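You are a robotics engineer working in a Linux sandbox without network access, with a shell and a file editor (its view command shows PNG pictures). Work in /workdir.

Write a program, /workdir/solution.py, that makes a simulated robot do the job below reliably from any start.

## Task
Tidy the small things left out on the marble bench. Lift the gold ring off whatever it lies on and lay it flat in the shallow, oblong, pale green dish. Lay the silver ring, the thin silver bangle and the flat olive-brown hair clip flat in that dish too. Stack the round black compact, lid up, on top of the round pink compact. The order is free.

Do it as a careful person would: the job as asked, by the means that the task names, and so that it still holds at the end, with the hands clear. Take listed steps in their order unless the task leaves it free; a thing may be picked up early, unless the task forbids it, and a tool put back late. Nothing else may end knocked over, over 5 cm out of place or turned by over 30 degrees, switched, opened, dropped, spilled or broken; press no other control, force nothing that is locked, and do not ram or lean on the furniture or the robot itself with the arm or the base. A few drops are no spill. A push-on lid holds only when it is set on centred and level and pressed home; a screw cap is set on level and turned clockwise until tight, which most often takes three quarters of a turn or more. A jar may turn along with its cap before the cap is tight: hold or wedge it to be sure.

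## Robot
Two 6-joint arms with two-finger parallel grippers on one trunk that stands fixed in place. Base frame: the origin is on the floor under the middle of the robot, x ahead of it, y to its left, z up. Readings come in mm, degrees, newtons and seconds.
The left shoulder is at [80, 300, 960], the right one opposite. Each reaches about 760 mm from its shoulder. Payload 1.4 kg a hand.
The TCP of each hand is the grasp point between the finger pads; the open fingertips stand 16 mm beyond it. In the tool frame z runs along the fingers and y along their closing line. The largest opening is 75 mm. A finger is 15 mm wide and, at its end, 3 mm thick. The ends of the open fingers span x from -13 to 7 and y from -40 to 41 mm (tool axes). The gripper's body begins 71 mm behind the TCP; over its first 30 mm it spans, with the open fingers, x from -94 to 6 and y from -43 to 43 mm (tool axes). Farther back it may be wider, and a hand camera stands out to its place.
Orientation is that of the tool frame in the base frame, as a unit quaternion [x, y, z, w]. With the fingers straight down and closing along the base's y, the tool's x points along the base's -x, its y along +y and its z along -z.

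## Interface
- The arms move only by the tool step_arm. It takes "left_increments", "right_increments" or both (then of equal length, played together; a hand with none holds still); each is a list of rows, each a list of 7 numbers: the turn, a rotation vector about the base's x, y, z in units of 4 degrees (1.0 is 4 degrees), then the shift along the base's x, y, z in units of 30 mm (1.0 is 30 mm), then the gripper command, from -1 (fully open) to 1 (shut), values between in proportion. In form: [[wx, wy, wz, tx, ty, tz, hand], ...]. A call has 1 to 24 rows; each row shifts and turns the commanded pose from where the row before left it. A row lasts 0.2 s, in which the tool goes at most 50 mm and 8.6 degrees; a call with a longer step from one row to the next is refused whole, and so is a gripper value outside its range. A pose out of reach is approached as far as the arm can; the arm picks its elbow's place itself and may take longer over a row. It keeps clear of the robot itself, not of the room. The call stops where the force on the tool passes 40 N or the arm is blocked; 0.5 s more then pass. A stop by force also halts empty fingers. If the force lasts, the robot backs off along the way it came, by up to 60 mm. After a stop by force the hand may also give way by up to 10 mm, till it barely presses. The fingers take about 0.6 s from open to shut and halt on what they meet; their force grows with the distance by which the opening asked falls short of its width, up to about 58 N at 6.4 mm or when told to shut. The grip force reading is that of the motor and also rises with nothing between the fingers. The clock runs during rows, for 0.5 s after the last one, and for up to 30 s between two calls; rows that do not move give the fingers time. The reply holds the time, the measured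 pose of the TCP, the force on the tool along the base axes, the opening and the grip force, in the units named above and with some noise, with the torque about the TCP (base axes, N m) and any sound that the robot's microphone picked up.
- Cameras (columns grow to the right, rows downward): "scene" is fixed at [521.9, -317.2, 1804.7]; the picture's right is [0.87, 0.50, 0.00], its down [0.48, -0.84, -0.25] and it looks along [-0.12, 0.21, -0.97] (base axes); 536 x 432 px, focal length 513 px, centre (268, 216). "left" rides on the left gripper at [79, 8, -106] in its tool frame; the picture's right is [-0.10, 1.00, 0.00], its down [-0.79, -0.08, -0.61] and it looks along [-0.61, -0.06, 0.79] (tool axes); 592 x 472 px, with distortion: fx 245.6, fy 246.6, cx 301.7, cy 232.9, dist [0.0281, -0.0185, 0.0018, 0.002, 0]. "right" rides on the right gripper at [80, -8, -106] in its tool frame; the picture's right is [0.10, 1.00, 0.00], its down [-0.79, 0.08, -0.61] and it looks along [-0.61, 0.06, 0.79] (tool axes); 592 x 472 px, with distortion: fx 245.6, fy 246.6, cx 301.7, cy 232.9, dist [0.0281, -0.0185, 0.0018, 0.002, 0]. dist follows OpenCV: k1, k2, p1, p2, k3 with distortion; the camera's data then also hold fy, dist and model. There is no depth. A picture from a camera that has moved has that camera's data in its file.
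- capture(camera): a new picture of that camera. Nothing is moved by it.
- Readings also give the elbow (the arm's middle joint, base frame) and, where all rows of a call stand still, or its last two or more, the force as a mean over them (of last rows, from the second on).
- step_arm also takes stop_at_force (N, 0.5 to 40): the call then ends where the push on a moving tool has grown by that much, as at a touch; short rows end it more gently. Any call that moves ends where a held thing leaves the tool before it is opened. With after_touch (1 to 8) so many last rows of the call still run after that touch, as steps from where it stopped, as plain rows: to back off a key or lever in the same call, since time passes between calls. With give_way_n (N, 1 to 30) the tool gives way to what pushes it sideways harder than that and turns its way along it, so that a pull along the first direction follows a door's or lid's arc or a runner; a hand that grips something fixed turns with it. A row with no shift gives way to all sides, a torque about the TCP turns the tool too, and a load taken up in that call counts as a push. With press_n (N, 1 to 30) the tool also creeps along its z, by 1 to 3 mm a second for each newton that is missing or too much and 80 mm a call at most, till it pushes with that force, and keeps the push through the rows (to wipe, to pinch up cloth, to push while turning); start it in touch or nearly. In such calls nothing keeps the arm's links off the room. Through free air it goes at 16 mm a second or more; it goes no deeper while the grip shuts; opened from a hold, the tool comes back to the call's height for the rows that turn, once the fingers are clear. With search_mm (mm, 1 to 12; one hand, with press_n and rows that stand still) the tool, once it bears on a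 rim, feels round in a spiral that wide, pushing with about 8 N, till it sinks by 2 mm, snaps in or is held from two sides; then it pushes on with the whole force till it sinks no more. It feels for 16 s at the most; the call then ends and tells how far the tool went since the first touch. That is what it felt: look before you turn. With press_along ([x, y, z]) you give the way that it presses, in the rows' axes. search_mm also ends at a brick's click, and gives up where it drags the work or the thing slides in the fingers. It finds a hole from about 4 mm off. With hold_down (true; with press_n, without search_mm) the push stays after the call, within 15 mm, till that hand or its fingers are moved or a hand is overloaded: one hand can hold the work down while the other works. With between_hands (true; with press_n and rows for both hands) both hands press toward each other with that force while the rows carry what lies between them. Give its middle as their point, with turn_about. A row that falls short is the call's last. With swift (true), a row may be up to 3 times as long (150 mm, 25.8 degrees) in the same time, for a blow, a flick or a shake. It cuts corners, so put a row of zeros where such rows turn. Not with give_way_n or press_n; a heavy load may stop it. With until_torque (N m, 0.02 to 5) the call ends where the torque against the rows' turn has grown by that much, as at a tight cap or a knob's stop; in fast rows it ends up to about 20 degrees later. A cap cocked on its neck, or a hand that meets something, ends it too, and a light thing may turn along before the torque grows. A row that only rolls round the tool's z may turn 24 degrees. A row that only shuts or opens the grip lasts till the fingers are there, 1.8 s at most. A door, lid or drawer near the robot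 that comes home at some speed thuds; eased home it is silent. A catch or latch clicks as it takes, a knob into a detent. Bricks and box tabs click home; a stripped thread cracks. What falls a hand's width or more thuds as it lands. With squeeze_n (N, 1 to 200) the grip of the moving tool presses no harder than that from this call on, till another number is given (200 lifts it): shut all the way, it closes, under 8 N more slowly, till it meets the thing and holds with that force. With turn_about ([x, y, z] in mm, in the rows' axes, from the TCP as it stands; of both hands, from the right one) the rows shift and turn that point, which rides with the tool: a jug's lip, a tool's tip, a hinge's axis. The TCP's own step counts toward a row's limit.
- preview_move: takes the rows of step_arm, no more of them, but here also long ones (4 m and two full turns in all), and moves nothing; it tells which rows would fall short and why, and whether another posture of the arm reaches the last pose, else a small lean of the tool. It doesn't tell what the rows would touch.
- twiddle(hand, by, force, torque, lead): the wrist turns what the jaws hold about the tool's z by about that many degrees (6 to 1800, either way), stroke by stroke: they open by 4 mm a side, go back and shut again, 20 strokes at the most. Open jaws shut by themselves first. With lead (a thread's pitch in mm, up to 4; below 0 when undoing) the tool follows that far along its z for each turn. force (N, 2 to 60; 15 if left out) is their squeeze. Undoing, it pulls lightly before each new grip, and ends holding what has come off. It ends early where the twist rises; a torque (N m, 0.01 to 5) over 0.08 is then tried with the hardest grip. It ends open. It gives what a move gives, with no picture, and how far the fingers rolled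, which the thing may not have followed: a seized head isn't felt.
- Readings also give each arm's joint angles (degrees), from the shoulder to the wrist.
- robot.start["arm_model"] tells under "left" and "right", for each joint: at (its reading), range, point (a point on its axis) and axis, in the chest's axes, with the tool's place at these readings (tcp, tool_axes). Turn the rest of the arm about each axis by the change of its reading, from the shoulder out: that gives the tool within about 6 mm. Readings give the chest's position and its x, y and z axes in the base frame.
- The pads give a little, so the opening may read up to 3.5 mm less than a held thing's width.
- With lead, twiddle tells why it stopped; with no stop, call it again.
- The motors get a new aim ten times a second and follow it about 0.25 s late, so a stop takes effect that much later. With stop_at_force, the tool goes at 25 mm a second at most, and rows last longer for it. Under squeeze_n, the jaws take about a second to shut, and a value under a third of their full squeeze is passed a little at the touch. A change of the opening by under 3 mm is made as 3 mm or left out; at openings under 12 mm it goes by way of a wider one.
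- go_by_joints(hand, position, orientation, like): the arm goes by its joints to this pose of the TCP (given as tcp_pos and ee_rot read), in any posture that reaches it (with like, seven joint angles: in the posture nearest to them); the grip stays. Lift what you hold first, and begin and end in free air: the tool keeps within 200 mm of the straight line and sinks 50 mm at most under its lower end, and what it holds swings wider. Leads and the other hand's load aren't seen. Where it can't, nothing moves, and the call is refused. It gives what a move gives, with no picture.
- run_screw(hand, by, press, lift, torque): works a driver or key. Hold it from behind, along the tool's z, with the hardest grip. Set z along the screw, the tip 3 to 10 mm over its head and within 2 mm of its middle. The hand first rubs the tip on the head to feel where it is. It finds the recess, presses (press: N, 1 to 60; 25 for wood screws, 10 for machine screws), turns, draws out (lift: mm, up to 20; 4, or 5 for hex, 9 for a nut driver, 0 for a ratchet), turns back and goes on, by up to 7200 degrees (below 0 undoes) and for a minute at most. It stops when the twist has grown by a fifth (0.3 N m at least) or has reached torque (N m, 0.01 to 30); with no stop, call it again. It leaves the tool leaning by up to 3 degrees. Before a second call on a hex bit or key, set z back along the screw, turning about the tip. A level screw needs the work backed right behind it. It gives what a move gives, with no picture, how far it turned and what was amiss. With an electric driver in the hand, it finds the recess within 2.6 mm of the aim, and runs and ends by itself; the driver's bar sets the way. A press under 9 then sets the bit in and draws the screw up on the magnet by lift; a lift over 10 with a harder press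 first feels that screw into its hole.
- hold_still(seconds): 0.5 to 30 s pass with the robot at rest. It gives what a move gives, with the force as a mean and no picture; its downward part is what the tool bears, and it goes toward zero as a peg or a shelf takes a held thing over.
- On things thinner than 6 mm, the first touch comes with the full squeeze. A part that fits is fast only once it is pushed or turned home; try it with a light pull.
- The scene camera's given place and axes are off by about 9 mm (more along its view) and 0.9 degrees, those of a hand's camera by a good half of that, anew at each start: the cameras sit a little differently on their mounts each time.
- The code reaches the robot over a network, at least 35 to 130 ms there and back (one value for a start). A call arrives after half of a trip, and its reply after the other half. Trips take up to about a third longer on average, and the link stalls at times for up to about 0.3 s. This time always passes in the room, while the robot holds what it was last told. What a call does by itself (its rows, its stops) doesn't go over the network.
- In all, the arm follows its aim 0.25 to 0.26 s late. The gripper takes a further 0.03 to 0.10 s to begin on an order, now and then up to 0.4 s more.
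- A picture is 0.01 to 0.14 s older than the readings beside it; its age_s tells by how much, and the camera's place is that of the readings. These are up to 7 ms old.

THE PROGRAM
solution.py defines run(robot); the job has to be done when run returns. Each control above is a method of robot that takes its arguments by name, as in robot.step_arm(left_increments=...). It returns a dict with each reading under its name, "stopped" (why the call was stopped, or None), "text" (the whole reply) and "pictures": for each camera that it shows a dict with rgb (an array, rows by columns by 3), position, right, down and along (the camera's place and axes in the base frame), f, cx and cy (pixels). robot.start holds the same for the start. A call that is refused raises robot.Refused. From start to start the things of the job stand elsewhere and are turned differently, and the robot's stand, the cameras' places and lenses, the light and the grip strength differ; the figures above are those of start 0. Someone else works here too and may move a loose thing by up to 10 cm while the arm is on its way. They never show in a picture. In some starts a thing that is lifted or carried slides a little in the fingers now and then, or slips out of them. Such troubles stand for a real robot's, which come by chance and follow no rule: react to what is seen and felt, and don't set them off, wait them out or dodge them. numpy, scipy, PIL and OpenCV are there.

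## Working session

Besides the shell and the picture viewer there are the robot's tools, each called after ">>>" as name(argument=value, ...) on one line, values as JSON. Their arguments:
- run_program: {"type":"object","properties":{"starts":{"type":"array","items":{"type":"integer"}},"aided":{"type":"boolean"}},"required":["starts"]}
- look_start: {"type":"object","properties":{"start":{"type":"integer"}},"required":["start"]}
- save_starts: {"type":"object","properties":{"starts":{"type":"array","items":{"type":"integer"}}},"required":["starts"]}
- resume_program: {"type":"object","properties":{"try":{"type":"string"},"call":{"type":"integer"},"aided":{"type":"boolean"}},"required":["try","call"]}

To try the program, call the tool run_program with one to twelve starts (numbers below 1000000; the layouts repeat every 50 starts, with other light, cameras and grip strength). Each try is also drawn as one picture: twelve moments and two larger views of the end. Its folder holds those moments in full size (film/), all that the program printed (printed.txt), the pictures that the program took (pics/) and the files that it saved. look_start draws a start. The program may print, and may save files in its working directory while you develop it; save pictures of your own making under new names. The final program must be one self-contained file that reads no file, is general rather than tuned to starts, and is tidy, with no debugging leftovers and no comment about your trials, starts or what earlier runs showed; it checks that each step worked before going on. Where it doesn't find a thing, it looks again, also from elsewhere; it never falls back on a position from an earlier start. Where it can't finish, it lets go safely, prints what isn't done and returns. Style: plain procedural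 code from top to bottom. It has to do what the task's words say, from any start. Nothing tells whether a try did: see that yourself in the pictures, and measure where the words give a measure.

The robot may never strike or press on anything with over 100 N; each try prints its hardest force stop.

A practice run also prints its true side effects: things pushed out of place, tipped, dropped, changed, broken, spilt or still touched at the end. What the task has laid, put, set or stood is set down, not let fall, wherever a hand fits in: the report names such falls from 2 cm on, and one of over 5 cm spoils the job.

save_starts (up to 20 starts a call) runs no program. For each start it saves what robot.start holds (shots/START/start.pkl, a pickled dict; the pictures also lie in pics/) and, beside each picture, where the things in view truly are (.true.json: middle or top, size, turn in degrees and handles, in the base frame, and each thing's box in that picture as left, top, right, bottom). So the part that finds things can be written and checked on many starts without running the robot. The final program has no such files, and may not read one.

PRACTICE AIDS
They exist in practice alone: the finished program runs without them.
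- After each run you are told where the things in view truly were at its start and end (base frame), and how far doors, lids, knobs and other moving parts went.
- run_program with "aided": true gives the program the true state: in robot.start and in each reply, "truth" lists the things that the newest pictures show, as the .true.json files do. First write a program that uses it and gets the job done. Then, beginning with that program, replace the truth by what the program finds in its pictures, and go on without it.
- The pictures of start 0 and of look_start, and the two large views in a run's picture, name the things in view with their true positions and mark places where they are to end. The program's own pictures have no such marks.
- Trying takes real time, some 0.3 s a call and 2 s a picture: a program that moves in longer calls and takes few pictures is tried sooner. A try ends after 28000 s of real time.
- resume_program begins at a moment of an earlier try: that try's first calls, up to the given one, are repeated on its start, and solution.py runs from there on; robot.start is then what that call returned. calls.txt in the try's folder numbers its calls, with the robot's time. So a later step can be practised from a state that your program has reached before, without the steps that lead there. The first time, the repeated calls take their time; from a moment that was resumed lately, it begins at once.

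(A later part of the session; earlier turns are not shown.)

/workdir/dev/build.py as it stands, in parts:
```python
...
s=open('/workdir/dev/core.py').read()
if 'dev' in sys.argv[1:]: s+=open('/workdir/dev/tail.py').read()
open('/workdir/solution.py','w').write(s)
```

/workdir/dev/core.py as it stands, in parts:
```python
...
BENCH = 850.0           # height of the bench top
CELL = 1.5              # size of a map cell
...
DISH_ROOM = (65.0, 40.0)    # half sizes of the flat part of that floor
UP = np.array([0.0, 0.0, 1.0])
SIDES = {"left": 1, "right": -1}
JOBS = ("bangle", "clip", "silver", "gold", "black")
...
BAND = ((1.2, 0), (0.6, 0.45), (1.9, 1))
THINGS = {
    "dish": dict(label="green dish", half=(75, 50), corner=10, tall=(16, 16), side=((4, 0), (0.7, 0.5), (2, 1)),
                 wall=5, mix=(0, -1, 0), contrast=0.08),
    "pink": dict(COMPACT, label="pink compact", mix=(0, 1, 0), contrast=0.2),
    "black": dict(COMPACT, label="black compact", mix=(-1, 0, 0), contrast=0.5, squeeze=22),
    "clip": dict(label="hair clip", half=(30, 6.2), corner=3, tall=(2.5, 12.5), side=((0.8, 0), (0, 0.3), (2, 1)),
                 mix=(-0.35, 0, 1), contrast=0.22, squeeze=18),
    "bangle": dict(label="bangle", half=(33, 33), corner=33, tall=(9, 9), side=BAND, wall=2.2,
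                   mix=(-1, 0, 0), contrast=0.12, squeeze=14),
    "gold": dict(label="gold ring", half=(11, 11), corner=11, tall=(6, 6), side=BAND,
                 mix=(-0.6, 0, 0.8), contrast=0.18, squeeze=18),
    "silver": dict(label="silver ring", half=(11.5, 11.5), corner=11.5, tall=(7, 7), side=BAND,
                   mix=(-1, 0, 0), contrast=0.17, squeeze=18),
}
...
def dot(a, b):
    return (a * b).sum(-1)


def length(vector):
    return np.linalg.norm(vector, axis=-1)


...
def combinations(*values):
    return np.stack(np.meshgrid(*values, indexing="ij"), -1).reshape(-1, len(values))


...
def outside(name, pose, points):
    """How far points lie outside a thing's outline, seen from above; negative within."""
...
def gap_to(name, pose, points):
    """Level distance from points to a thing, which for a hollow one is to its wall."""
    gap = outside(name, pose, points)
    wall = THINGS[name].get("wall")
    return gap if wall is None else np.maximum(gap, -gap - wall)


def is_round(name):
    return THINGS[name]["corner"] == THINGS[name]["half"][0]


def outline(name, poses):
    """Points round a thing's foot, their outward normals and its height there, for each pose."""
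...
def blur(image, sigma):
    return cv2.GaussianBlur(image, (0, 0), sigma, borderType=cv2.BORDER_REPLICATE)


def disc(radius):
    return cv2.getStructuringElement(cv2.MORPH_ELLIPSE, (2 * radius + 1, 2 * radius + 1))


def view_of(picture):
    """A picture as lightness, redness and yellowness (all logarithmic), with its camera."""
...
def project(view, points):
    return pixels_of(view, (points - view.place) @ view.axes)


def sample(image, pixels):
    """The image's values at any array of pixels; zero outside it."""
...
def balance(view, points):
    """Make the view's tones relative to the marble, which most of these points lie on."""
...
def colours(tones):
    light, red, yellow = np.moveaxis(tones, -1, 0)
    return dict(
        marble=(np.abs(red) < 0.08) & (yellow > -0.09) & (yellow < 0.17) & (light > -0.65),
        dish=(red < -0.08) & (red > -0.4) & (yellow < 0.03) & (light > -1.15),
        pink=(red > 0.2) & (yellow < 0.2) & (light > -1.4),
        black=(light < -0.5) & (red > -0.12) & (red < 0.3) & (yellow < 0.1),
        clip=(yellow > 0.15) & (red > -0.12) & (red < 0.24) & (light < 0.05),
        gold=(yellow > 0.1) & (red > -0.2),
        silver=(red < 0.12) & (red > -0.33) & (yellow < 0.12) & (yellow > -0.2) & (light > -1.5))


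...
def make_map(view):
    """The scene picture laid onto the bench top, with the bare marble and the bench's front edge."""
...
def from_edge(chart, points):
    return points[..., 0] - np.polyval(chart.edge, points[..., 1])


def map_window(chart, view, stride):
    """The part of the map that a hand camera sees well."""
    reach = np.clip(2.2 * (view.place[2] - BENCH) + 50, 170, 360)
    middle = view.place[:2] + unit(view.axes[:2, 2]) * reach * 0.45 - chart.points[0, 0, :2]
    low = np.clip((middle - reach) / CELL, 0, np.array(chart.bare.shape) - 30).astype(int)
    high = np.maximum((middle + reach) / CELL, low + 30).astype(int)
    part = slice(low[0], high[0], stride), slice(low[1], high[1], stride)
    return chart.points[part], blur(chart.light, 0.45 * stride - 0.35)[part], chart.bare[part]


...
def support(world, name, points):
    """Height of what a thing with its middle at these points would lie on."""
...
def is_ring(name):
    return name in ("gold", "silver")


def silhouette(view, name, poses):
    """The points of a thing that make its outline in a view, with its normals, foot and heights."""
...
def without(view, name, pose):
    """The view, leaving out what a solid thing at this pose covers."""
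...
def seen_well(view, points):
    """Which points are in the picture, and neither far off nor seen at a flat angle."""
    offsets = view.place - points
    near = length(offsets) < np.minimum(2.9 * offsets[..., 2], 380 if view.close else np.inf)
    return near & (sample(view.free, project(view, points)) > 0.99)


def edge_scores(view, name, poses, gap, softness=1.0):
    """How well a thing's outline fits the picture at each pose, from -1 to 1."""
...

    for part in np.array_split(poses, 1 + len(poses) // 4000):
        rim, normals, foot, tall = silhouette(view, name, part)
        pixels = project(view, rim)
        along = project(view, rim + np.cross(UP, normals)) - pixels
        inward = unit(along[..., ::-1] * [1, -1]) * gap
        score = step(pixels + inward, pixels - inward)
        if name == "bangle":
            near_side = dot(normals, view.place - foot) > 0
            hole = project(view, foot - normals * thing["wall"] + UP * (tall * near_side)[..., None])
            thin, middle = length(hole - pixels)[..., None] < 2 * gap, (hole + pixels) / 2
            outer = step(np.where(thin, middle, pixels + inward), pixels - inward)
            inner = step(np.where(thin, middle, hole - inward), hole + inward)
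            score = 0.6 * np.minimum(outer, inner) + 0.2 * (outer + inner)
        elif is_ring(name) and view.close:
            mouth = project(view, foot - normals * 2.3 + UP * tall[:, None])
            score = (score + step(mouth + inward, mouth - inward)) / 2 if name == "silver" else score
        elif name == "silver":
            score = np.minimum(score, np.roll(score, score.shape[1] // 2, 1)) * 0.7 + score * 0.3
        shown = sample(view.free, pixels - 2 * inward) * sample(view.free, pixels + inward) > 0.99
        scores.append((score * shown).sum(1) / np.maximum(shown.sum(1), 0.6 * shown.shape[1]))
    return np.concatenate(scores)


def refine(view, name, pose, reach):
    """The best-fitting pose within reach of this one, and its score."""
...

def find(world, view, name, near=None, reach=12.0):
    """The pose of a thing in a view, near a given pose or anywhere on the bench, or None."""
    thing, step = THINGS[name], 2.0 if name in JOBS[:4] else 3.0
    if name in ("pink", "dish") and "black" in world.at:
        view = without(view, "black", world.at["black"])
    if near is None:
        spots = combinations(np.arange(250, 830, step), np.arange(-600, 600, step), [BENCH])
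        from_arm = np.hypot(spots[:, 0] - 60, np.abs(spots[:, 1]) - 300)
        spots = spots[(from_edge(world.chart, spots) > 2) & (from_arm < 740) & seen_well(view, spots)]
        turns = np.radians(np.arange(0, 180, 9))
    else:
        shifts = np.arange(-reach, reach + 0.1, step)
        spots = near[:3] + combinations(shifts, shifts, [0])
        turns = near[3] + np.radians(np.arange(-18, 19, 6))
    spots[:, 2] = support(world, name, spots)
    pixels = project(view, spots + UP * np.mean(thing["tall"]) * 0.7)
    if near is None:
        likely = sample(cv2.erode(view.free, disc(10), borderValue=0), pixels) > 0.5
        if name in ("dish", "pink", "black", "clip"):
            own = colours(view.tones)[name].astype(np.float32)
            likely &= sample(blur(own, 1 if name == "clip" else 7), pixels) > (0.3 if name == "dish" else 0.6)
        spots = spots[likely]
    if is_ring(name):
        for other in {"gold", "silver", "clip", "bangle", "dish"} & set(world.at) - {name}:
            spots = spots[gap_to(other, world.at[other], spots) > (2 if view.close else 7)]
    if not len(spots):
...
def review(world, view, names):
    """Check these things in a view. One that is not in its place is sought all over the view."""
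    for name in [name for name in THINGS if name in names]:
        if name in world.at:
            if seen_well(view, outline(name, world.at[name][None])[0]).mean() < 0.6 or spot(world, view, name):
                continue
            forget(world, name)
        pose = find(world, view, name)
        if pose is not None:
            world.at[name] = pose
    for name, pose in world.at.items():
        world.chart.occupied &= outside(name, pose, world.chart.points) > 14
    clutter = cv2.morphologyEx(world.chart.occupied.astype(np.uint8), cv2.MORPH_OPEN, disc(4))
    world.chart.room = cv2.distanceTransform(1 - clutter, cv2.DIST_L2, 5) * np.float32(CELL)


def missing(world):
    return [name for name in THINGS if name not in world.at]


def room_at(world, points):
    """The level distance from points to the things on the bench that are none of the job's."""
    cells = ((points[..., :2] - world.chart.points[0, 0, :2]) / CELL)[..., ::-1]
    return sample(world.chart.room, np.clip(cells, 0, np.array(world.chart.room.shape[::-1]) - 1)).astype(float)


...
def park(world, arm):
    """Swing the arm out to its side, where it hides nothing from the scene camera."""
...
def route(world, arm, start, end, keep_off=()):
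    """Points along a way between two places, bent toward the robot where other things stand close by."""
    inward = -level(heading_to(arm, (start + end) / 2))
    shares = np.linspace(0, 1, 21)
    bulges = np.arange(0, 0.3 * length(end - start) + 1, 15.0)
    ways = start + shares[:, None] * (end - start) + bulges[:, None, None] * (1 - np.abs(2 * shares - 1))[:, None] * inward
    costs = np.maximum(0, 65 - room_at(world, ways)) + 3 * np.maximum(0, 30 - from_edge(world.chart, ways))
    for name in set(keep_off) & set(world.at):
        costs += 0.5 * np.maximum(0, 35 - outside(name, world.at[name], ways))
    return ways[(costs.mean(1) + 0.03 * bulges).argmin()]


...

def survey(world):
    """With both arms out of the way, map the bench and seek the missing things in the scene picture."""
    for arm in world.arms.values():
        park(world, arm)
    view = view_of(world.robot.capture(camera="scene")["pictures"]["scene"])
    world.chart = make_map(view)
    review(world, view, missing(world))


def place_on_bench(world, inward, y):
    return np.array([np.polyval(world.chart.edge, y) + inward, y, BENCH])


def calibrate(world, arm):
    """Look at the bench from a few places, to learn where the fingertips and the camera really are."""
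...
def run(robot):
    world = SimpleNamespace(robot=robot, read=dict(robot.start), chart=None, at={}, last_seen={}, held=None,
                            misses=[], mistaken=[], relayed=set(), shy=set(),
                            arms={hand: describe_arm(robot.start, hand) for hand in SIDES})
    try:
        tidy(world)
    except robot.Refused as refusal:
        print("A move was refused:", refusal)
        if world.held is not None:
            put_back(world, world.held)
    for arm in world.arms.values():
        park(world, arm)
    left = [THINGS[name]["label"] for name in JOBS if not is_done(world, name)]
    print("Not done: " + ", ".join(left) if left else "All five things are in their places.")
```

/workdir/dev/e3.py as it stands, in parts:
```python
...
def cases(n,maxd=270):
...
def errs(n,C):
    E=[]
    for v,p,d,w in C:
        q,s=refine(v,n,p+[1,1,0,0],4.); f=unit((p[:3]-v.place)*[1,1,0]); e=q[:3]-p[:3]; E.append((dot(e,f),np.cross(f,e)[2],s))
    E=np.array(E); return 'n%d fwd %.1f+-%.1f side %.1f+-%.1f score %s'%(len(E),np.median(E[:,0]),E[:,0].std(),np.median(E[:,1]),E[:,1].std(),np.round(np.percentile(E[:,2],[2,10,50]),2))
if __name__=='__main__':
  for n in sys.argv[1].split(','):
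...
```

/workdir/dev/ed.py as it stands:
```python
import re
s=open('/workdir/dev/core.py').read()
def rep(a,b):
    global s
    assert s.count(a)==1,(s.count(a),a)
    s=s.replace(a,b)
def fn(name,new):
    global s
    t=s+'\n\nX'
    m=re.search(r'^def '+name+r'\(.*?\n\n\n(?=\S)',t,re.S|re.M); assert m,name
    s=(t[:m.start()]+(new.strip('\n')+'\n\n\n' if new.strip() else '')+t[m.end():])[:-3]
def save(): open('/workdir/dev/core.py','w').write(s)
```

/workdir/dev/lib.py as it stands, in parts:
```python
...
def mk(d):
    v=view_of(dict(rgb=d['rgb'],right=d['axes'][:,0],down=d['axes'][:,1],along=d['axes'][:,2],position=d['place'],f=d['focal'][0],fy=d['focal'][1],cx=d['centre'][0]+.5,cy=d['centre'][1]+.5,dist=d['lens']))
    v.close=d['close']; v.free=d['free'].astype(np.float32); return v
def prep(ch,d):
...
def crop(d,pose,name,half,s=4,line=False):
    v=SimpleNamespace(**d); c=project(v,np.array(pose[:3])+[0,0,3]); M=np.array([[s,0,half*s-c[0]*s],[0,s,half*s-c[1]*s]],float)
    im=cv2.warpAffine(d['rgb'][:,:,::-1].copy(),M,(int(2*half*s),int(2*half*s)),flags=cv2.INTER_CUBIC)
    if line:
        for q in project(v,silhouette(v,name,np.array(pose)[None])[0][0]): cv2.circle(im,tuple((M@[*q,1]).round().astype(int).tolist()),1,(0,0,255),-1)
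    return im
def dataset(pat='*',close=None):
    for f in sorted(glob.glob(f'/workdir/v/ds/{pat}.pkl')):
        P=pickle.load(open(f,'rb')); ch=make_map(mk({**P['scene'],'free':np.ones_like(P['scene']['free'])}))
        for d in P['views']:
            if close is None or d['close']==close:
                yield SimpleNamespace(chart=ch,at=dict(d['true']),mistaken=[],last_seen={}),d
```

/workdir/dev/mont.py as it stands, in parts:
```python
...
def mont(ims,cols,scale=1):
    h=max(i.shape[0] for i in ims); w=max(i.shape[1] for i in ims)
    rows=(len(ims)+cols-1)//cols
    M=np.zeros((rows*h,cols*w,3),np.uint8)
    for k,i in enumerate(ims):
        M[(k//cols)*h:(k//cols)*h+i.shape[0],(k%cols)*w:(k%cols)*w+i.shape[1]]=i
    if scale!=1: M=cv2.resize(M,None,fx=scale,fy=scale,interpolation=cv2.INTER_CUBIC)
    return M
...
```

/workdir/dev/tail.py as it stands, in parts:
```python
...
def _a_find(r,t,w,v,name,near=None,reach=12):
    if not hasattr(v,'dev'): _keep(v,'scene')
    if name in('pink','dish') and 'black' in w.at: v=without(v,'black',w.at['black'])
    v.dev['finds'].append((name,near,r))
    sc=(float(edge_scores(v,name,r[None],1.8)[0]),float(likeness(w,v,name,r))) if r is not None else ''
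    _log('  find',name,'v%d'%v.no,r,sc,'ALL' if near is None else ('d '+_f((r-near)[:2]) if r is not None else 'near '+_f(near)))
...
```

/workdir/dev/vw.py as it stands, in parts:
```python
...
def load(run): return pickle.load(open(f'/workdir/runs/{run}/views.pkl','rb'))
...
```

```bash
cd /workdir/dev; cat > p.py <<'E'
from ed import *
rep('''            near_side = dot(normals, view.place - foot) > 0
            hole = project(view, foot - normals * thing["wall"] + UP * (tall * near_side)[..., None])
''','''            # Its wall shows as a dark band, which on the near side ends at a bright bevel.
            near_side = dot(normals, view.place - foot)[..., None] > 0
            bevel = UP * PZ[0] - normals * PZ[1] if view.close else UP * 9 - normals * thing["wall"]
            hole = project(view, foot + np.where(near_side, bevel, -normals * PZ[2]))
''')
rep("UP = np.array","PZ = [5.3, 0.7, 2.2]\nUP = np.array")
save()
E
python3 p.py; cd ..; cat > dev/q.py <<'E'
from e3 import *
np.set_printoptions(linewidth=200,precision=2,suppress=True)
C=cases('bangle')
for pz in ([5.3,.7,2.2],[5.8,.7,2.2],[5.3,.7,3],[5.8,1,3]):
  for side in (BAND,((0,0),(.3,.5),(1.5,1)),((-1,0),(.3,.5),(1.5,1))):
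    PZ[:]=pz; THINGS['bangle']['side']=side; print(pz,side[0],errs('bangle',C))
for n in ('clip','black','pink','dish','gold','silver'):
    R=[]
    for v,p,d,w in cases(n,330):
        rim=project(v,silhouette(v,n,p[None])[0][0]); c=rim.mean(0); px=np.vstack([c+(rim-c)*k for k in (.85,.6)]); ok=sample(v.free,px)>.99
        R.append(np.percentile(sample(v.tones,px[ok]),[25,75],axis=0).T.ravel())
    print(n,'(L25 L75 R25 R75 Y25 Y75)'); print(np.percentile(R,[0,5,50,95,100],axis=0))
E
python3 dev/q.py
```

```text
[5.3, 0.7, 2.2] (1.2, 0) n80 fwd -0.4+-1.4 side -0.2+-1.0 score [0.16 0.31 0.52]
[5.3, 0.7, 2.2] (0, 0) n80 fwd -0.1+-1.1 side -0.3+-1.0 score [0.17 0.43 0.59]
[5.3, 0.7, 2.2] (-1, 0) n80 fwd -0.0+-1.1 side -0.4+-1.2 score [0.15 0.43 0.62]
[5.8, 0.7, 2.2] (1.2, 0) n80 fwd -0.5+-1.2 side -0.2+-1.1 score [0.21 0.38 0.52]
[5.8, 0.7, 2.2] (0, 0) n80 fwd -0.1+-0.9 side -0.3+-1.0 score [0.22 0.45 0.6 ]
[5.8, 0.7, 2.2] (-1, 0) n80 fwd -0.0+-1.0 side -0.3+-1.1 score [0.22 0.44 0.63]
[5.3, 0.7, 3] (1.2, 0) n80 fwd 0.0+-1.4 side -0.1+-1.1 score [0.19 0.3  0.52]
[5.3, 0.7, 3] (0, 0) n80 fwd 0.2+-1.0 side -0.3+-1.0 score [0.26 0.49 0.62]
[5.3, 0.7, 3] (-1, 0) n80 fwd 0.5+-1.1 side -0.3+-1.0 score [0.27 0.5  0.66]
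[5.8, 1, 3] (1.2, 0) n80 fwd -0.2+-1.3 side -0.2+-1.0 score [0.24 0.32 0.54]
[5.8, 1, 3] (0, 0) n80 fwd 0.0+-0.9 side -0.2+-0.9 score [0.27 0.49 0.64]
[5.8, 1, 3] (-1, 0) n80 fwd 0.1+-1.0 side -0.2+-0.8 score [0.28 0.5  0.67]
clip (L25 L75 R25 R75 Y25 Y75)
[[-2.12 -1.34 -0.21 -0.04 -0.09  0.05]
 [-2.01 -1.27 -0.18 -0.03 -0.09  0.21]
 [-1.68 -1.13 -0.05  0.05  0.26  0.41]
 [-1.18 -0.53  0.09  0.14  0.39  0.55]
 [-0.34 -0.26  0.13  0.19  0.45  0.64]]
black (L25 L75 R25 R75 Y25 Y75)
[[-1.76 -1.56 -0.04 -0.02 -0.08 -0.05]
 [-1.66 -1.49 -0.04 -0.01 -0.07 -0.04]
 [-1.55 -1.39 -0.02  0.   -0.05 -0.02]
 [-1.45 -1.11 -0.01  0.15 -0.02  0.02]
 [-1.34 -0.18 -0.01  0.25 -0.01  0.04]]
pink (L25 L75 R25 R75 Y25 Y75)
[[-1.02 -0.62 -0.18  0.5  -0.08  0.01]
 [-0.86 -0.5   0.43  0.52  0.01  0.02]
 [-0.52 -0.13  0.51  0.54  0.01  0.05]
 [-0.26 -0.09  0.54  0.57  0.04  0.07]
 [-0.14 -0.07  0.55  0.58  0.04  0.09]]
dish (L25 L75 R25 R75 Y25 Y75)
[[-1.24 -0.71 -0.29 -0.25 -0.14 -0.11]
 [-1.1  -0.66 -0.28 -0.25 -0.14 -0.11]
 [-0.92 -0.52 -0.27 -0.22 -0.12 -0.09]
 [-0.61 -0.35 -0.23 -0.07 -0.1  -0.01]
 [-0.37 -0.24  0.03  0.55  0.04  0.05]]
gold (L25 L75 R25 R75 Y25 Y75)
[[-2.27 -1.98 -0.16 -0.05 -0.06  0.04]
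 [-2.04 -1.63 -0.12  0.03  0.05  0.47]
 [-1.52 -1.1   0.44  0.77  0.51  0.94]
 [-1.07 -0.66  0.77  0.97  0.86  1.18]
 [-0.32 -0.26  0.88  1.05  1.04  1.25]]
silver (L25 L75 R25 R75 Y25 Y75)
[[-1.66 -1.45 -0.29 -0.25 -0.13 -0.09]
 [-1.54 -1.04 -0.28 -0.2  -0.12 -0.08]
 [-1.19 -0.81  0.    0.03  0.    0.03]
 [-0.75 -0.54  0.03  0.05  0.04  0.07]
 [-0.47 -0.39  0.04  0.24  0.06  0.32]]
```

```bash
cd /workdir/dev; cat > p.py <<'E'
from ed import *
rep("PZ = [5.3, 0.7, 2.2]\n","")
rep('''            bevel = UP * PZ[0] - normals * PZ[1] if view.close else UP * 9 - normals * thing["wall"]
            hole = project(view, foot + np.where(near_side, bevel, -normals * PZ[2]))
''','''            bevel = UP * 5.8 - normals if view.close else UP * 9 - normals * 2.2
            hole = project(view, foot + np.where(near_side, bevel, -normals * 3))
''')
rep("tall=(9, 9), side=BAND, wall=2.2,\n                   mix","tall=(9, 9), side=((-0.6, 0), (0.3, 0.5), (1.3, 1)),\n                   wall=2.2, mix")
rep('''        marble=(np.abs(red) < 0.08) & (yellow > -0.09) & (yellow < 0.17) & (light > -0.65),
''','''        marble=(np.abs(red) < 0.08) & (yellow > -0.09) & (yellow < 0.17) & (light > -0.65),
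        shade=(np.abs(red) < 0.12) & (yellow > -0.09) & (yellow < 0.17) & (light > -1.05),
''')
rep("(light > -1.15),","(light > -1.4),")
rep("pink=(red > 0.2) &","pink=(red > 0.25) &")
rep("black=(light < -0.5) & (red > -0.12) &","black=(light < -0.5) & (red > -0.2) &")
rep("clip=(yellow > 0.15) & (red > -0.12) &","clip=(yellow > 0.15) & (red > -0.2) &")
rep("(yellow > -0.2) & (light > -1.5))","(yellow > -0.2) & (light > -1.8))")
fn('likeness','''
def colour_share(view, pixels, kinds):
    """The share of these pixels that have one of these colours; hidden ones do not count."""
    shown = sample(view.free, pixels) > 0.99
    found = colours(sample(view.tones, pixels[shown]))
    return np.any([found[kind] for kind in kinds], 0).mean() if shown.sum() > 3 else 1.0


def likeness(view, name, pose):
    """From 0 to 1: how much of what lies within the thing's outline has its colour."""
    rim = project(view, silhouette(view, name, pose[None])[0][0])
    parts = (0.96,) if name == "bangle" else (0.85, 0.6)
    body = np.vstack([rim.mean(0) + (rim - rim.mean(0)) * part for part in parts])
    share = colour_share(view, body, [name] if name != "bangle" else ["silver"])
    if name == "gold":
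        share = 2 * share if view.close else max(2 * share, colour_share(view, body, ["pink"]))
    elif name == "clip":
        share = min(3 * share, colour_share(view, body, ["clip", "black"]))
    elif name == "dish":
        share *= 1.4
    return np.clip((share - 0.25) / 0.5, 0, 1)


def stands_free(world, view, name, pose):
    """From 0 to 1: how much of what lies round the thing's outline is a surface that it may lie on."""
    rim, normals, _, _ = silhouette(view, name, pose[None])
    around = np.vstack([rim[0] + normals[0] * 5, rim[0] + normals[0] * 11])
    around = around[from_edge(world.chart, around) > 5]
    for other in set(JOBS) & set(world.at) - {name}:
        around = around[gap_to(other, world.at[other], around) > 6]
    share = colour_share(view, project(view, around), {"shade", "dish", "pink"} - {name})
    return np.clip((share - 0.5) / 0.35, 0, 1)


def best_fit(world, view, name, spots, turns, anywhere):
    """The pose at or near these spots and turns at which a thing fits the picture best, and its score."""
    if is_ring(name):
        for other in {"gold", "silver", "clip", "bangle", "dish"} & set(world.at) - {name}:
            spots = spots[gap_to(other, world.at[other], spots) > (2 if view.close else 7)]
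    best, best_score = None, 0.15
    if not len(spots):
        return best, best_score
    poses = np.vstack([np.c_[spots, np.full(len(spots), yaw)] for yaw in ([0.0] if is_round(name) else turns)])
    gap = max(1.5, 0.6 * search_step(name) * view.focal[0] / length(spots.mean(0) - view.place))
    scores = edge_scores(view, name, poses, gap)

    def trust(pose):
        return likeness(view, name, pose) * (stands_free(world, view, name, pose) if anywhere else 1)

    for _ in range(3 if not anywhere else 40 if is_ring(name) else 8):
        if scores.max() < 0.5 * best_score:
            break
        pose = poses[scores.argmax()]
        scores[length(poses[:, :2] - pose[:2]) < max(THINGS[name]["half"][1], 10)] = -1
        for flip in () if trust(pose) < 0.2 else (0, np.pi) if name == "clip" else (0,):
            fitted, score = refine(view, name, pose + [0, 0, 0, flip], 4.0)
            score *= trust(fitted)
            if score > best_score:
                best, best_score = fitted, score
    return best, best_score


def search_step(name):
    return 2.0 if name in JOBS[:4] else 3.0


def likely_spots(world, view, name):
    """The places in a view that are within reach and where a thing may lie, by the colours there."""
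    step = search_step(name)
    spots = combinations(np.arange(250, 830, step), np.arange(-600, 600, step), [BENCH])
    from_arm = np.hypot(spots[:, 0] - 60, np.abs(spots[:, 1]) - 300)
    spots = spots[(from_edge(world.chart, spots) > 2) & (from_arm < 720) & seen_well(view, spots)]
    spots[:, 2] = support(world, name, spots)
    pixels = project(view, spots + UP * np.mean(THINGS[name]["tall"]) * 0.7)
    likely = sample(cv2.erode(view.free, disc(10), borderValue=0), pixels) > 0.5
    if name in ("dish", "pink", "black", "clip"):
        own = colours(view.tones)[name].astype(np.float32)
        likely &= sample(blur(own, 1.5 if name == "clip" else 7), pixels) > (0.3 if name in ("dish", "clip") else 0.6)
    if name in world.confirmed or name not in ("dish", "pink", "black"):
        likely &= on_map(world.chart, world.chart.bulk, spots) < 0.5
    for other, place in world.mistaken:
        likely &= (length(spots[:, :2] - place) > 12) | (other != name or view.close)
    return spots[likely]
''')
fn('find','''
def find(world, view, name, near=None, reach=12.0):
    """The pose of a thing in a view, near a given pose or anywhere on the bench, or None."""
    if name in ("pink", "dish") and "black" in world.at:
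        view = without(view, "black", world.at["black"])
    if near is None:
        spots, turns = likely_spots(world, view, name), np.radians(np.arange(0, 180, 9))
    else:
        shifts = np.arange(-reach, reach + 0.1, search_step(name))
        spots, turns = near[:3] + combinations(shifts, shifts, [0]), near[3] + np.radians(np.arange(-18, 19, 6))
        spots[:, 2] = support(world, name, spots)
    pose, score = best_fit(world, view, name, spots, turns, near is None)
    if score < (0.25 if name == "bangle" else 0.4):
        return None
    if view.close:
        world.confirmed.add(name)
    return pose
''')
rep('''    for name, pose in world.at.items():
        world.chart.occupied &= outside(name, pose, world.chart.points) > 14
    clutter = cv2.morphologyEx(world.chart.occupied.astype(np.uint8), cv2.MORPH_OPEN, disc(4))
    world.chart.room = cv2.distanceTransform(1 - clutter, cv2.DIST_L2, 5) * np.float32(CELL)
''','''            mark_clutter(world)


def mark_clutter(world):
    """Map the things on the bench that are none of the job's: the room up to them, and the bulky ones."""
    chart = world.chart
    for name, pose in world.at.items():
        chart.occupied &= outside(name, pose, chart.points) > 14
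    clutter = cv2.morphologyEx(chart.occupied.astype(np.uint8), cv2.MORPH_OPEN, disc(4))
    chart.room = cv2.distanceTransform(1 - clutter, cv2.DIST_L2, 5) * np.float32(CELL)
    chart.bulk = cv2.dilate(cv2.morphologyEx(clutter, cv2.MORPH_OPEN, disc(11)), disc(6)).astype(np.float32)
''')
fn('room_at','')
rep('''def map_window(''','''def on_map(chart, layer, points):
    cells = ((points[..., :2] - chart.points[0, 0, :2]) / CELL)[..., ::-1]
    return sample(layer, np.clip(cells, 0, np.array(layer.shape[::-1]) - 1)).astype(float)


def map_window(''')
rep("room_at(world, ways)","on_map(world.chart, world.chart.room, ways)")
rep("room_at(world, points)","on_map(world.chart, world.chart.room, points)")
fn('survey','''
def survey(world):
    """With both arms out of the way, seek the missing things in the scene picture.
    The first such picture also makes the map."""
    for arm in world.arms.values():
        park(world, arm)
    view = view_of(world.robot.capture(camera="scene")["pictures"]["scene"])
    if world.chart is None:
        world.chart = make_map(view)
        mark_clutter(world)
    else:
        balance(view, world.chart.points[world.chart.bare > 0][::9])
    review(world, view, missing(world))
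''')
rep("misses=[], mistaken=[], relayed","misses=[], mistaken=[], confirmed=set(), relayed")
save()
E
python3 p.py; cd ..
python3 - <<'E'
s=open('/workdir/dev/tail.py').read()
s=s.replace("float(likeness(w,v,name,r)))","float(likeness(v,name,r)),float(stands_free(w,v,name,r)))")
open('/workdir/dev/tail.py','w').write(s)
s=open('/workdir/dev/lib.py').read()
s=s[:s.index('def dataset')]+'''def world_of(ch,at): 
    return SimpleNamespace(chart=ch,at=dict(at),mistaken=[],last_seen={},confirmed=set())
def dataset(pat='*',close=None):
    for f in sorted(glob.glob(f'/workdir/v/ds/{pat}.pkl')):
        P=pickle.load(open(f,'rb')); ch=make_map(mk({**P['scene'],'free':np.ones_like(P['scene']['free'])}))
        mark_clutter(world_of(ch,P['views'][0]['true']))
        for d in P['views']:
            if close is None or d['close']==close: yield world_of(ch,d['true']),d
def thumb(d,p,n,top,bot,size=180):
    half=max(12,1.5*THINGS[n]['half'][0]*d['focal'][0]/length(d['place']-p[:3])+4)
    im=cv2.resize(crop(d,p,n,half,size/2/half,False),(size,size))
    cv2.putText(im,top,(2,12),0,.42,(0,255,255)); cv2.putText(im,bot,(2,size-6),0,.45,(0,255,255)); return im
def sheet(ims,N=40,cols=10,path='/workdir/v/a.png'):
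    if len(ims)>N: ims=[ims[i] for i in np.linspace(0,len(ims)-1,N).astype(int)]
    if ims: cv2.imwrite(path,mont(ims,min(cols,len(ims))))
'''
open('/workdir/dev/lib.py','w').write(s)
E
cat > dev/e4.py <<'E'
# first survey on the saved scene pictures
from lib import *
S=pickle.load(open('v/scenes.pkl','rb')); bad=[]; R={n:[] for n in THINGS}
for d in S:
    v=mk(d); ch=make_map(v); ch.edge=np.array([0,d['true']['dish'][0]-190]); w=world_of(ch,{}); mark_clutter(w)
    for n in THINGS:
        sp=likely_spots(w,v,n); t=d['true'][n]; near=length(sp[:,:2]-t[:2])<max(15,THINGS[n]['half'][0]); tu=np.radians(np.arange(0,180,9))
        (p,s),(q,f)=best_fit(w,v,n,sp[near],tu,True),best_fit(w,v,n,sp[~near],tu,True)
        e=np.nan if p is None else length(p[:2]-t[:2]); R[n].append((s,f,e))
        if s<.45 or e>5: bad.append(thumb(d,t,n,f"{d['n']} {n} T",f"s{s:.2f} e{e:.0f} l{likeness(v,n,t):.1f} f{stands_free(w,v,n,t):.1f}"))
        if f>min(s-.1,.6) and q is not None: bad.append(thumb(d,q,n,f"{d['n']} {n} FALSE",f"f{f:.2f} vs {s:.2f}"))
        w.at[n]=t; mark_clutter(w)
for n,r in R.items():
    r=np.array(r); print(n,'true min/10/50',np.round(np.percentile(r[:,0],[0,10,50]),2),'false 50/90/max',np.round(np.percentile(r[:,1],[50,90,100]),2),'err',np.round(np.nanpercentile(r[:,2],[50,90,100]),1))
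print(len(bad)); sheet(bad)
E
time python3 dev/e4.py
```

```text
dish true min/10/50 [0.95 0.98 0.98] false 50/90/max [0.26 0.3  0.31] err [0.7 1.3 3.2]
pink true min/10/50 [0.15 0.83 0.94] false 50/90/max [0.3  0.58 0.67] err [0.7 1.1 1.5]
black true min/10/50 [0.51 0.87 0.96] false 50/90/max [0.24 0.4  0.5 ] err [0.4 0.9 1.9]
clip true min/10/50 [0.74 0.94 0.99] false 50/90/max [0.39 0.61 0.85] err [0.5 1.2 7.8]
bangle true min/10/50 [0.15 0.86 0.97] false 50/90/max [0.22 0.45 0.89] err [0.7 1.2 1.4]
gold true min/10/50 [0.15 0.41 0.76] false 50/90/max [0.49 0.86 0.98] err [ 1.2  2.3 14.7]
silver true min/10/50 [0.45 0.67 0.87] false 50/90/max [0.61 0.76 0.89] err [ 1.3  2.9 15.2]
66
real	2m27.916s
user	2m37.855s
sys	0m3.369s
```

View /workdir/v/a.png

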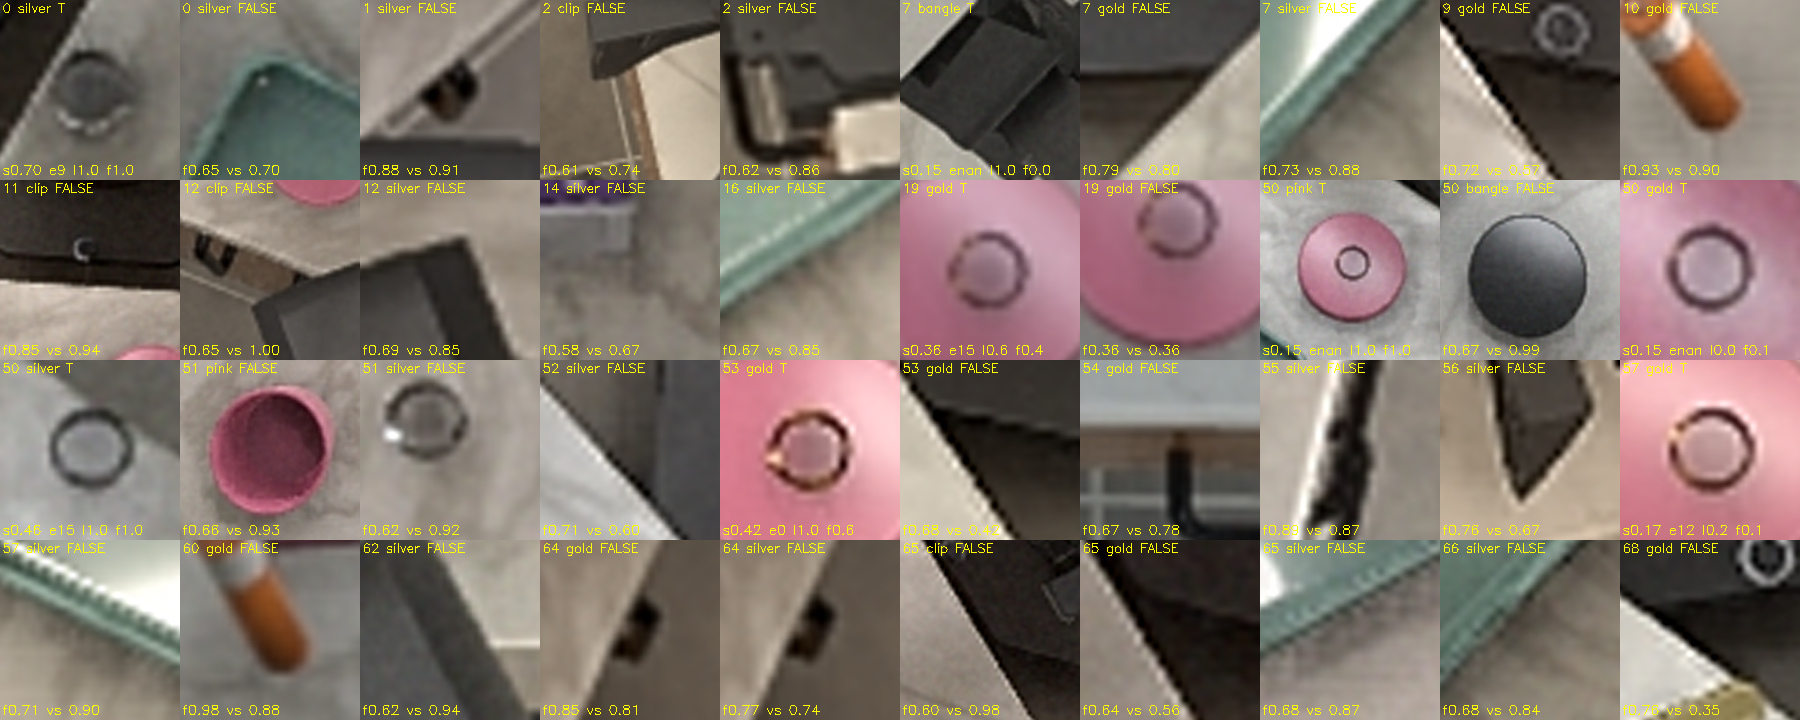

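```bash
cd /workdir/dev; cat > p.py <<'E'
from ed import *
rep("pink=(red > 0.25) &","pink=(red > 0.12) &")
rep('''        elif is_ring(name) and view.close:
            mouth = project(view, foot - normals * 2.3 + UP * tall[:, None])
            score = (score + step(mouth + inward, mouth - inward)) / 2 if name == "silver" else score
        elif name == "silver":
            score = np.minimum(score, np.roll(score, score.shape[1] // 2, 1)) * 0.7 + score * 0.3
''','''        elif is_ring(name) and not view.close:
            # From afar it is a thin dark circle, which has to show on all sides.
            band = project(view, foot - normals * 1.2 + UP * tall[:, None] / 2)
            outer, inner = step(band, band - 1.5 * inward), step(band, band + 1.8 * inward)
            score = PZ[0] * outer + (1 - PZ[0]) * inner
            score = PZ[1] * score + (1 - PZ[1]) * np.minimum(score, np.roll(score, 5, 1))
        elif name == "silver":
            mouth = project(view, foot - normals * 2.3 + UP * tall[:, None])
            score = (score + step(mouth + inward, mouth - inward)) / 2
''')
rep("UP = np.array","PZ = [0.55, 0.3]\nUP = np.array")
rep("> (2 if view.close else 7)]","> (2 if view.close else 10)]")
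rep("(from_edge(world.chart, spots) > 2)","(from_edge(world.chart, spots) > 5)")
save()
E
python3 p.py; cd ..
cat > dev/e4.py <<'E'
# first survey on the saved scene pictures:  e4.py names
from lib import *
S=pickle.load(open('v/scenes.pkl','rb')); P=[]
for d in S:
    v=mk(d); ch=make_map(v); guess=d['true']['dish'][0]-187
    if abs(np.polyval(ch.edge,0)-guess)>12 or abs(ch.edge[0])>.04: ch.edge=np.array([0,guess])
    P.append((d,v,ch))
def test(names):
  bad=[]; R={n:[] for n in names}
  for d,v,ch in P:
    for n in names:
        ks=list(THINGS); w=world_of(SimpleNamespace(**{**vars(ch),'occupied':ch.occupied.copy()}),{k:d['true'][k] for k in ks[:ks.index(n)]}); mark_clutter(w)
        sp=likely_spots(w,v,n); t=d['true'][n]; near=length(sp[:,:2]-t[:2])<max(15,THINGS[n]['half'][0]); tu=np.radians(np.arange(0,180,9))
        (p,s),(q,f)=best_fit(w,v,n,sp[near],tu,True),best_fit(w,v,n,sp[~near],tu,True)
        e=np.nan if p is None else length(p[:2]-t[:2]); R[n].append((s,f,e))
        if s<.45 or e>5: bad.append(thumb(d,t,n,f"{d['n']} {n} T",f"s{s:.2f} e{e:.0f} l{likeness(v,n,t):.1f} f{stands_free(w,v,n,t):.1f}"))
        if f>min(s-.1,.5) and q is not None: bad.append(thumb(d,q,n,f"{d['n']} {n} FALSE",f"f{f:.2f} vs {s:.2f}"))
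  for n,r in R.items():
    r=np.array(r); print(n,'true min/10/50',np.round(np.percentile(r[:,0],[0,10,50]),2),'false 50/90/max',np.round(np.percentile(r[:,1],[50,90,100]),2),'err',np.round(np.nanpercentile(r[:,2],[50,90,100]),1),'lost',(r[:,1]>r[:,0]).sum())
  return bad
if __name__=='__main__': sheet(test(sys.argv[1].split(',')),30)
E
time python3 dev/e4.py gold,silver,pink
```

```text
gold true min/10/50 [0.23 0.32 0.6 ] false 50/90/max [0.15 0.16 0.34] err [0.8 1.3 2.4] lost 0
silver true min/10/50 [0.15 0.2  0.36] false 50/90/max [0.3  0.35 0.42] err [ 0.8  1.8 17.7] lost 15
pink true min/10/50 [0.69 0.89 0.95] false 50/90/max [0.3  0.58 0.67] err [0.7 1.1 1.5] lost 0
real	1m4.289s
user	1m7.828s
sys	0m1.905s
```

View /workdir/v/a.png

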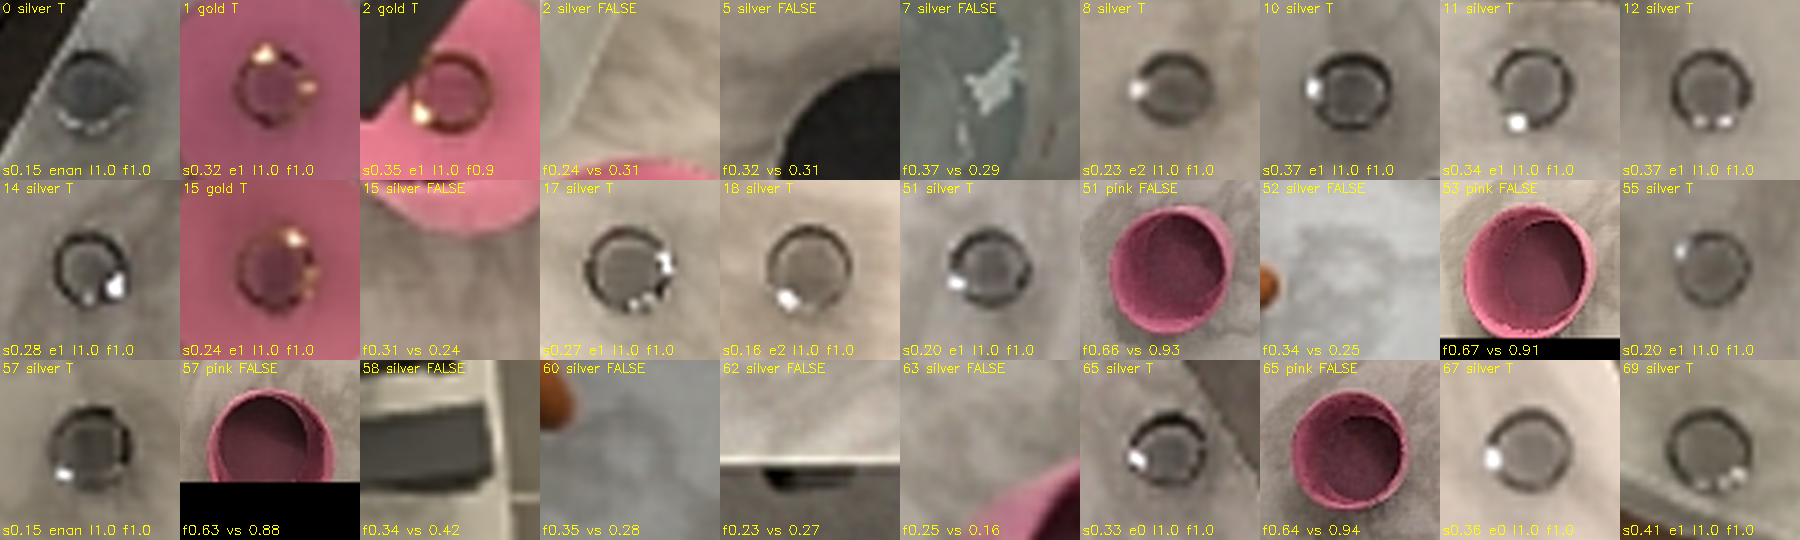

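```bash
cd /workdir/dev; cat > p.py <<'E'
from ed import *
rep('''            band = project(view, foot - normals * 1.2 + UP * tall[:, None] / 2)
            outer, inner = step(band, band - 1.5 * inward), step(band, band + 1.8 * inward)
            score = PZ[0] * outer + (1 - PZ[0]) * inner
            score = PZ[1] * score + (1 - PZ[1]) * np.minimum(score, np.roll(score, 5, 1))
''','''            band = project(view, foot - normals * PZ[3] + UP * tall[:, None] / 2)
            outer, inner = step(band, band - PZ[4] * inward), step(band, band + 1.8 * inward)
            across = inward[..., ::-1] * [1, -1]
            score = (np.maximum(outer, -PZ[2] * outer) + PZ[0] * np.abs(inner)
                     - PZ[1] * np.abs(step(pixels + across, pixels - across)))
''')
rep("PZ = [0.55, 0.3]","PZ = [0, 0.7, 0.7, 1.2, 1.5]")
save()
E
python3 p.py; cd ..; cat > dev/q.py <<'E'
from e4 import *
for pz,c in eval(sys.argv[1]):
    PZ[:]=pz; THINGS['silver']['contrast']=c; print(pz,c,end=' '); b=test(['silver'])
sheet(b,20)
E
(python3 dev/q.py "[([0,.7,.7,1.2,1.5],.17),([0,.7,.7,1.2,1.5],.3),([.3,1,.7,1.2,1.5],.25),([0,1,0,1.2,1.5],.25)]" > /tmp/a.txt &) ; python3 dev/q.py "[([0,1.2,.7,1.2,1.5],.25),([0,.7,.7,2,2],.25),([.5,1.2,.5,1.2,1.2],.25),([.3,.7,0,1.5,1.8],.3)]"; sleep 5; cat /tmp/a.txt
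```

```text
[0, 1.2, 0.7, 1.2, 1.5] 0.25 silver true min/10/50 [0.15 0.21 0.35] false 50/90/max [0.19 0.25 0.32] err [0.7 1.3 4. ] lost 4
[0, 0.7, 0.7, 2, 2] 0.25 silver true min/10/50 [0.38 0.47 0.57] false 50/90/max [0.32 0.41 0.51] err [0.9 1.8 3.7] lost 0
[0.5, 1.2, 0.5, 1.2, 1.2] 0.25 silver true min/10/50 [0.41 0.43 0.57] false 50/90/max [0.24 0.35 0.42] err [0.6 1.7 4.4] lost 0
[0.3, 0.7, 0, 1.5, 1.8] 0.3 silver true min/10/50 [0.49 0.56 0.67] false 50/90/max [0.42 0.47 0.58] err [0.7 1.4 3.9] lost 0
[0, 0.7, 0.7, 1.2, 1.5] 0.17 silver true min/10/50 [0.29 0.46 0.55] false 50/90/max [0.31 0.38 0.49] err [0.8 1.5 3.3] lost 1
[0, 0.7, 0.7, 1.2, 1.5] 0.3 silver true min/10/50 [0.28 0.45 0.53] false 50/90/max [0.31 0.39 0.49] err [0.6 1.3 4. ] lost 1
[0.3, 1, 0.7, 1.2, 1.5] 0.25 silver true min/10/50 [0.34 0.48 0.57] false 50/90/max [0.33 0.37 0.49] err [0.6 1.3 4. ] lost 0
[0, 1, 0, 1.2, 1.5] 0.25 silver true min/10/50 [0.15 0.28 0.4 ] false 50/90/max [0.19 0.27 0.34] err [0.7 1.3 4. ] lost 2
```

```bash
cd /workdir/dev; cat > p.py <<'E'
from ed import *
rep('''            # From afar it is a thin dark circle, which has to show on all sides.
            band = project(view, foot - normals * PZ[3] + UP * tall[:, None] / 2)
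            outer, inner = step(band, band - PZ[4] * inward), step(band, band + 1.8 * inward)
            across = inward[..., ::-1] * [1, -1]
            score = (np.maximum(outer, -PZ[2] * outer) + PZ[0] * np.abs(inner)
                     - PZ[1] * np.abs(step(pixels + across, pixels - across)))
''','''            # From afar it is a dark circle with glints; edges that cross the circle count against it.
            band, across = project(view, foot - normals * 1.2 + UP * 3.3), inward[..., ::-1] * [1, -1]
            outer, inner = step(band, band - 1.3 * inward), step(band, band + 1.8 * inward)
            score = (np.maximum(outer, -0.5 * outer) + 0.5 * np.abs(inner)
                     - 1.15 * np.abs(step(pixels + across, pixels - across)))
''')
rep("PZ = [0, 0.7, 0.7, 1.2, 1.5]\n","")
rep("mix=(-1, 0, 0), contrast=0.17, squeeze=18","mix=(-1, 0, 0), contrast=0.22, squeeze=18")
rep("mix=(-0.6, 0, 0.8), contrast=0.18","mix=(-0.6, 0, 0.8), contrast=0.22")
save()
E
python3 p.py; cd ..; cat > dev/e5.py <<'E'
# whole-view search in labelled hand views: e5.py names stride out [pattern]
from lib import *
cv2.setNumThreads(1)
names=sys.argv[1].split(','); R={n:[] for n in names}; bad=[]; tu=np.radians(np.arange(0,180,9))
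for k,(w,d) in enumerate(dataset(sys.argv[4] if len(sys.argv)>4 else '*',True)):
    if k%int(sys.argv[2]) or d['tips'][2]<910: continue
    v0=prep(w.chart,d); w.confirmed=set(THINGS)
    for n in names:
        if n not in w.at: continue
        v=without(v0,'black',w.at['black']) if n in('pink','dish') and 'black' in w.at else v0
        t=w.at[n]; sp=likely_spots(w,v,n); near=length(sp[:,:2]-t[:2])<max(15,THINGS[n]['half'][0])
        well=n in d['shown'] and d['tilt'][n]<6 and seen_well(v0,outline(n,t[None])[0]).mean()>.8
        (p,s),(q,f)=best_fit(w,v,n,sp[near],tu,True),best_fit(w,v,n,sp[~near],tu,True)
        e=np.nan if p is None else length(p[:2]-t[:2]); R[n].append((s if well else np.nan,f,e if well else np.nan)); tag=f"{d['run'][1:3]}_{d['run'][9:]}:{d['no']} {n}"
        if well and (s<.4 or e>5): bad.append(thumb(d,t,n,tag+' T',f"s{s:.2f} e{e:.0f} l{likeness(v,n,t):.1f} f{stands_free(w,v,n,t):.1f}"))
        if f>.45 and q is not None: bad.append(thumb(d,q,n,tag+' F',f"FALSE {f:.2f}"))
for n,r in R.items():
    r=np.array(r); print(n,len(r),np.isfinite(r[:,0]).sum(),'true 0/10/25/50',np.round(np.nanpercentile(r[:,0],[0,10,25,50]),2),'false 50/90/max',np.round(np.percentile(r[:,1],[50,90,100]),2),'err',np.round(np.nanpercentile(r[:,2],[50,90,100]),1))
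print(len(bad)); sheet(bad,30,10,sys.argv[3])
E
(python3 dev/e5.py gold,silver,dish 2 v/b.png > /tmp/a.txt &) ; time python3 dev/e5.py pink,black,clip,bangle 2 v/a.png; sleep 20; cat /tmp/a.txt; python3 -c "
import cv2,numpy as np
a,b=cv2.imread('/workdir/v/a.png'),cv2.imread('/workdir/v/b.png'); W=1800
p=lambda x:np.pad(x,((0,0),(0,W-x.shape[1]),(0,0)))
cv2.imwrite('/workdir/v/m.png',np.vstack([p(a),p(b)]))"
```

```text
pink 70 34 true 0/10/25/50 [0.15 0.18 0.93 0.95] false 50/90/max [0.15 0.15 0.4 ] err [ 0.6  1.8 33.1]
black 70 22 true 0/10/25/50 [0.44 0.85 0.9  0.93] false 50/90/max [0.15 0.15 0.44] err [ 0.8  2.  36.8]
clip 70 37 true 0/10/25/50 [0.15 0.15 0.15 0.15] false 50/90/max [0.15 0.36 0.86] err [0.7 1.7 2.9]
bangle 70 35 true 0/10/25/50 [0.15 0.15 0.15 0.15] false 50/90/max [0.2  0.27 0.38] err [0.9 1.8 1.8]
64
gold 70 42 true 0/10/25/50 [0.15 0.15 0.15 1.  ] false 50/90/max [0.22 0.76 1.  ] err [0.7 0.9 1.3]
silver 70 36 true 0/10/25/50 [0.15 0.15 0.15 0.37] false 50/90/max [0.52 0.67 0.8 ] err [0.5 1.3 1.7]
dish 68 27 true 0/10/25/50 [0.15 0.15 0.15 0.15] false 50/90/max [0.15 0.23 0.37] err [62.6 62.6 62.6]
142
real	0m48.903s
user	0m45.783s
sys	0m0.535s
```

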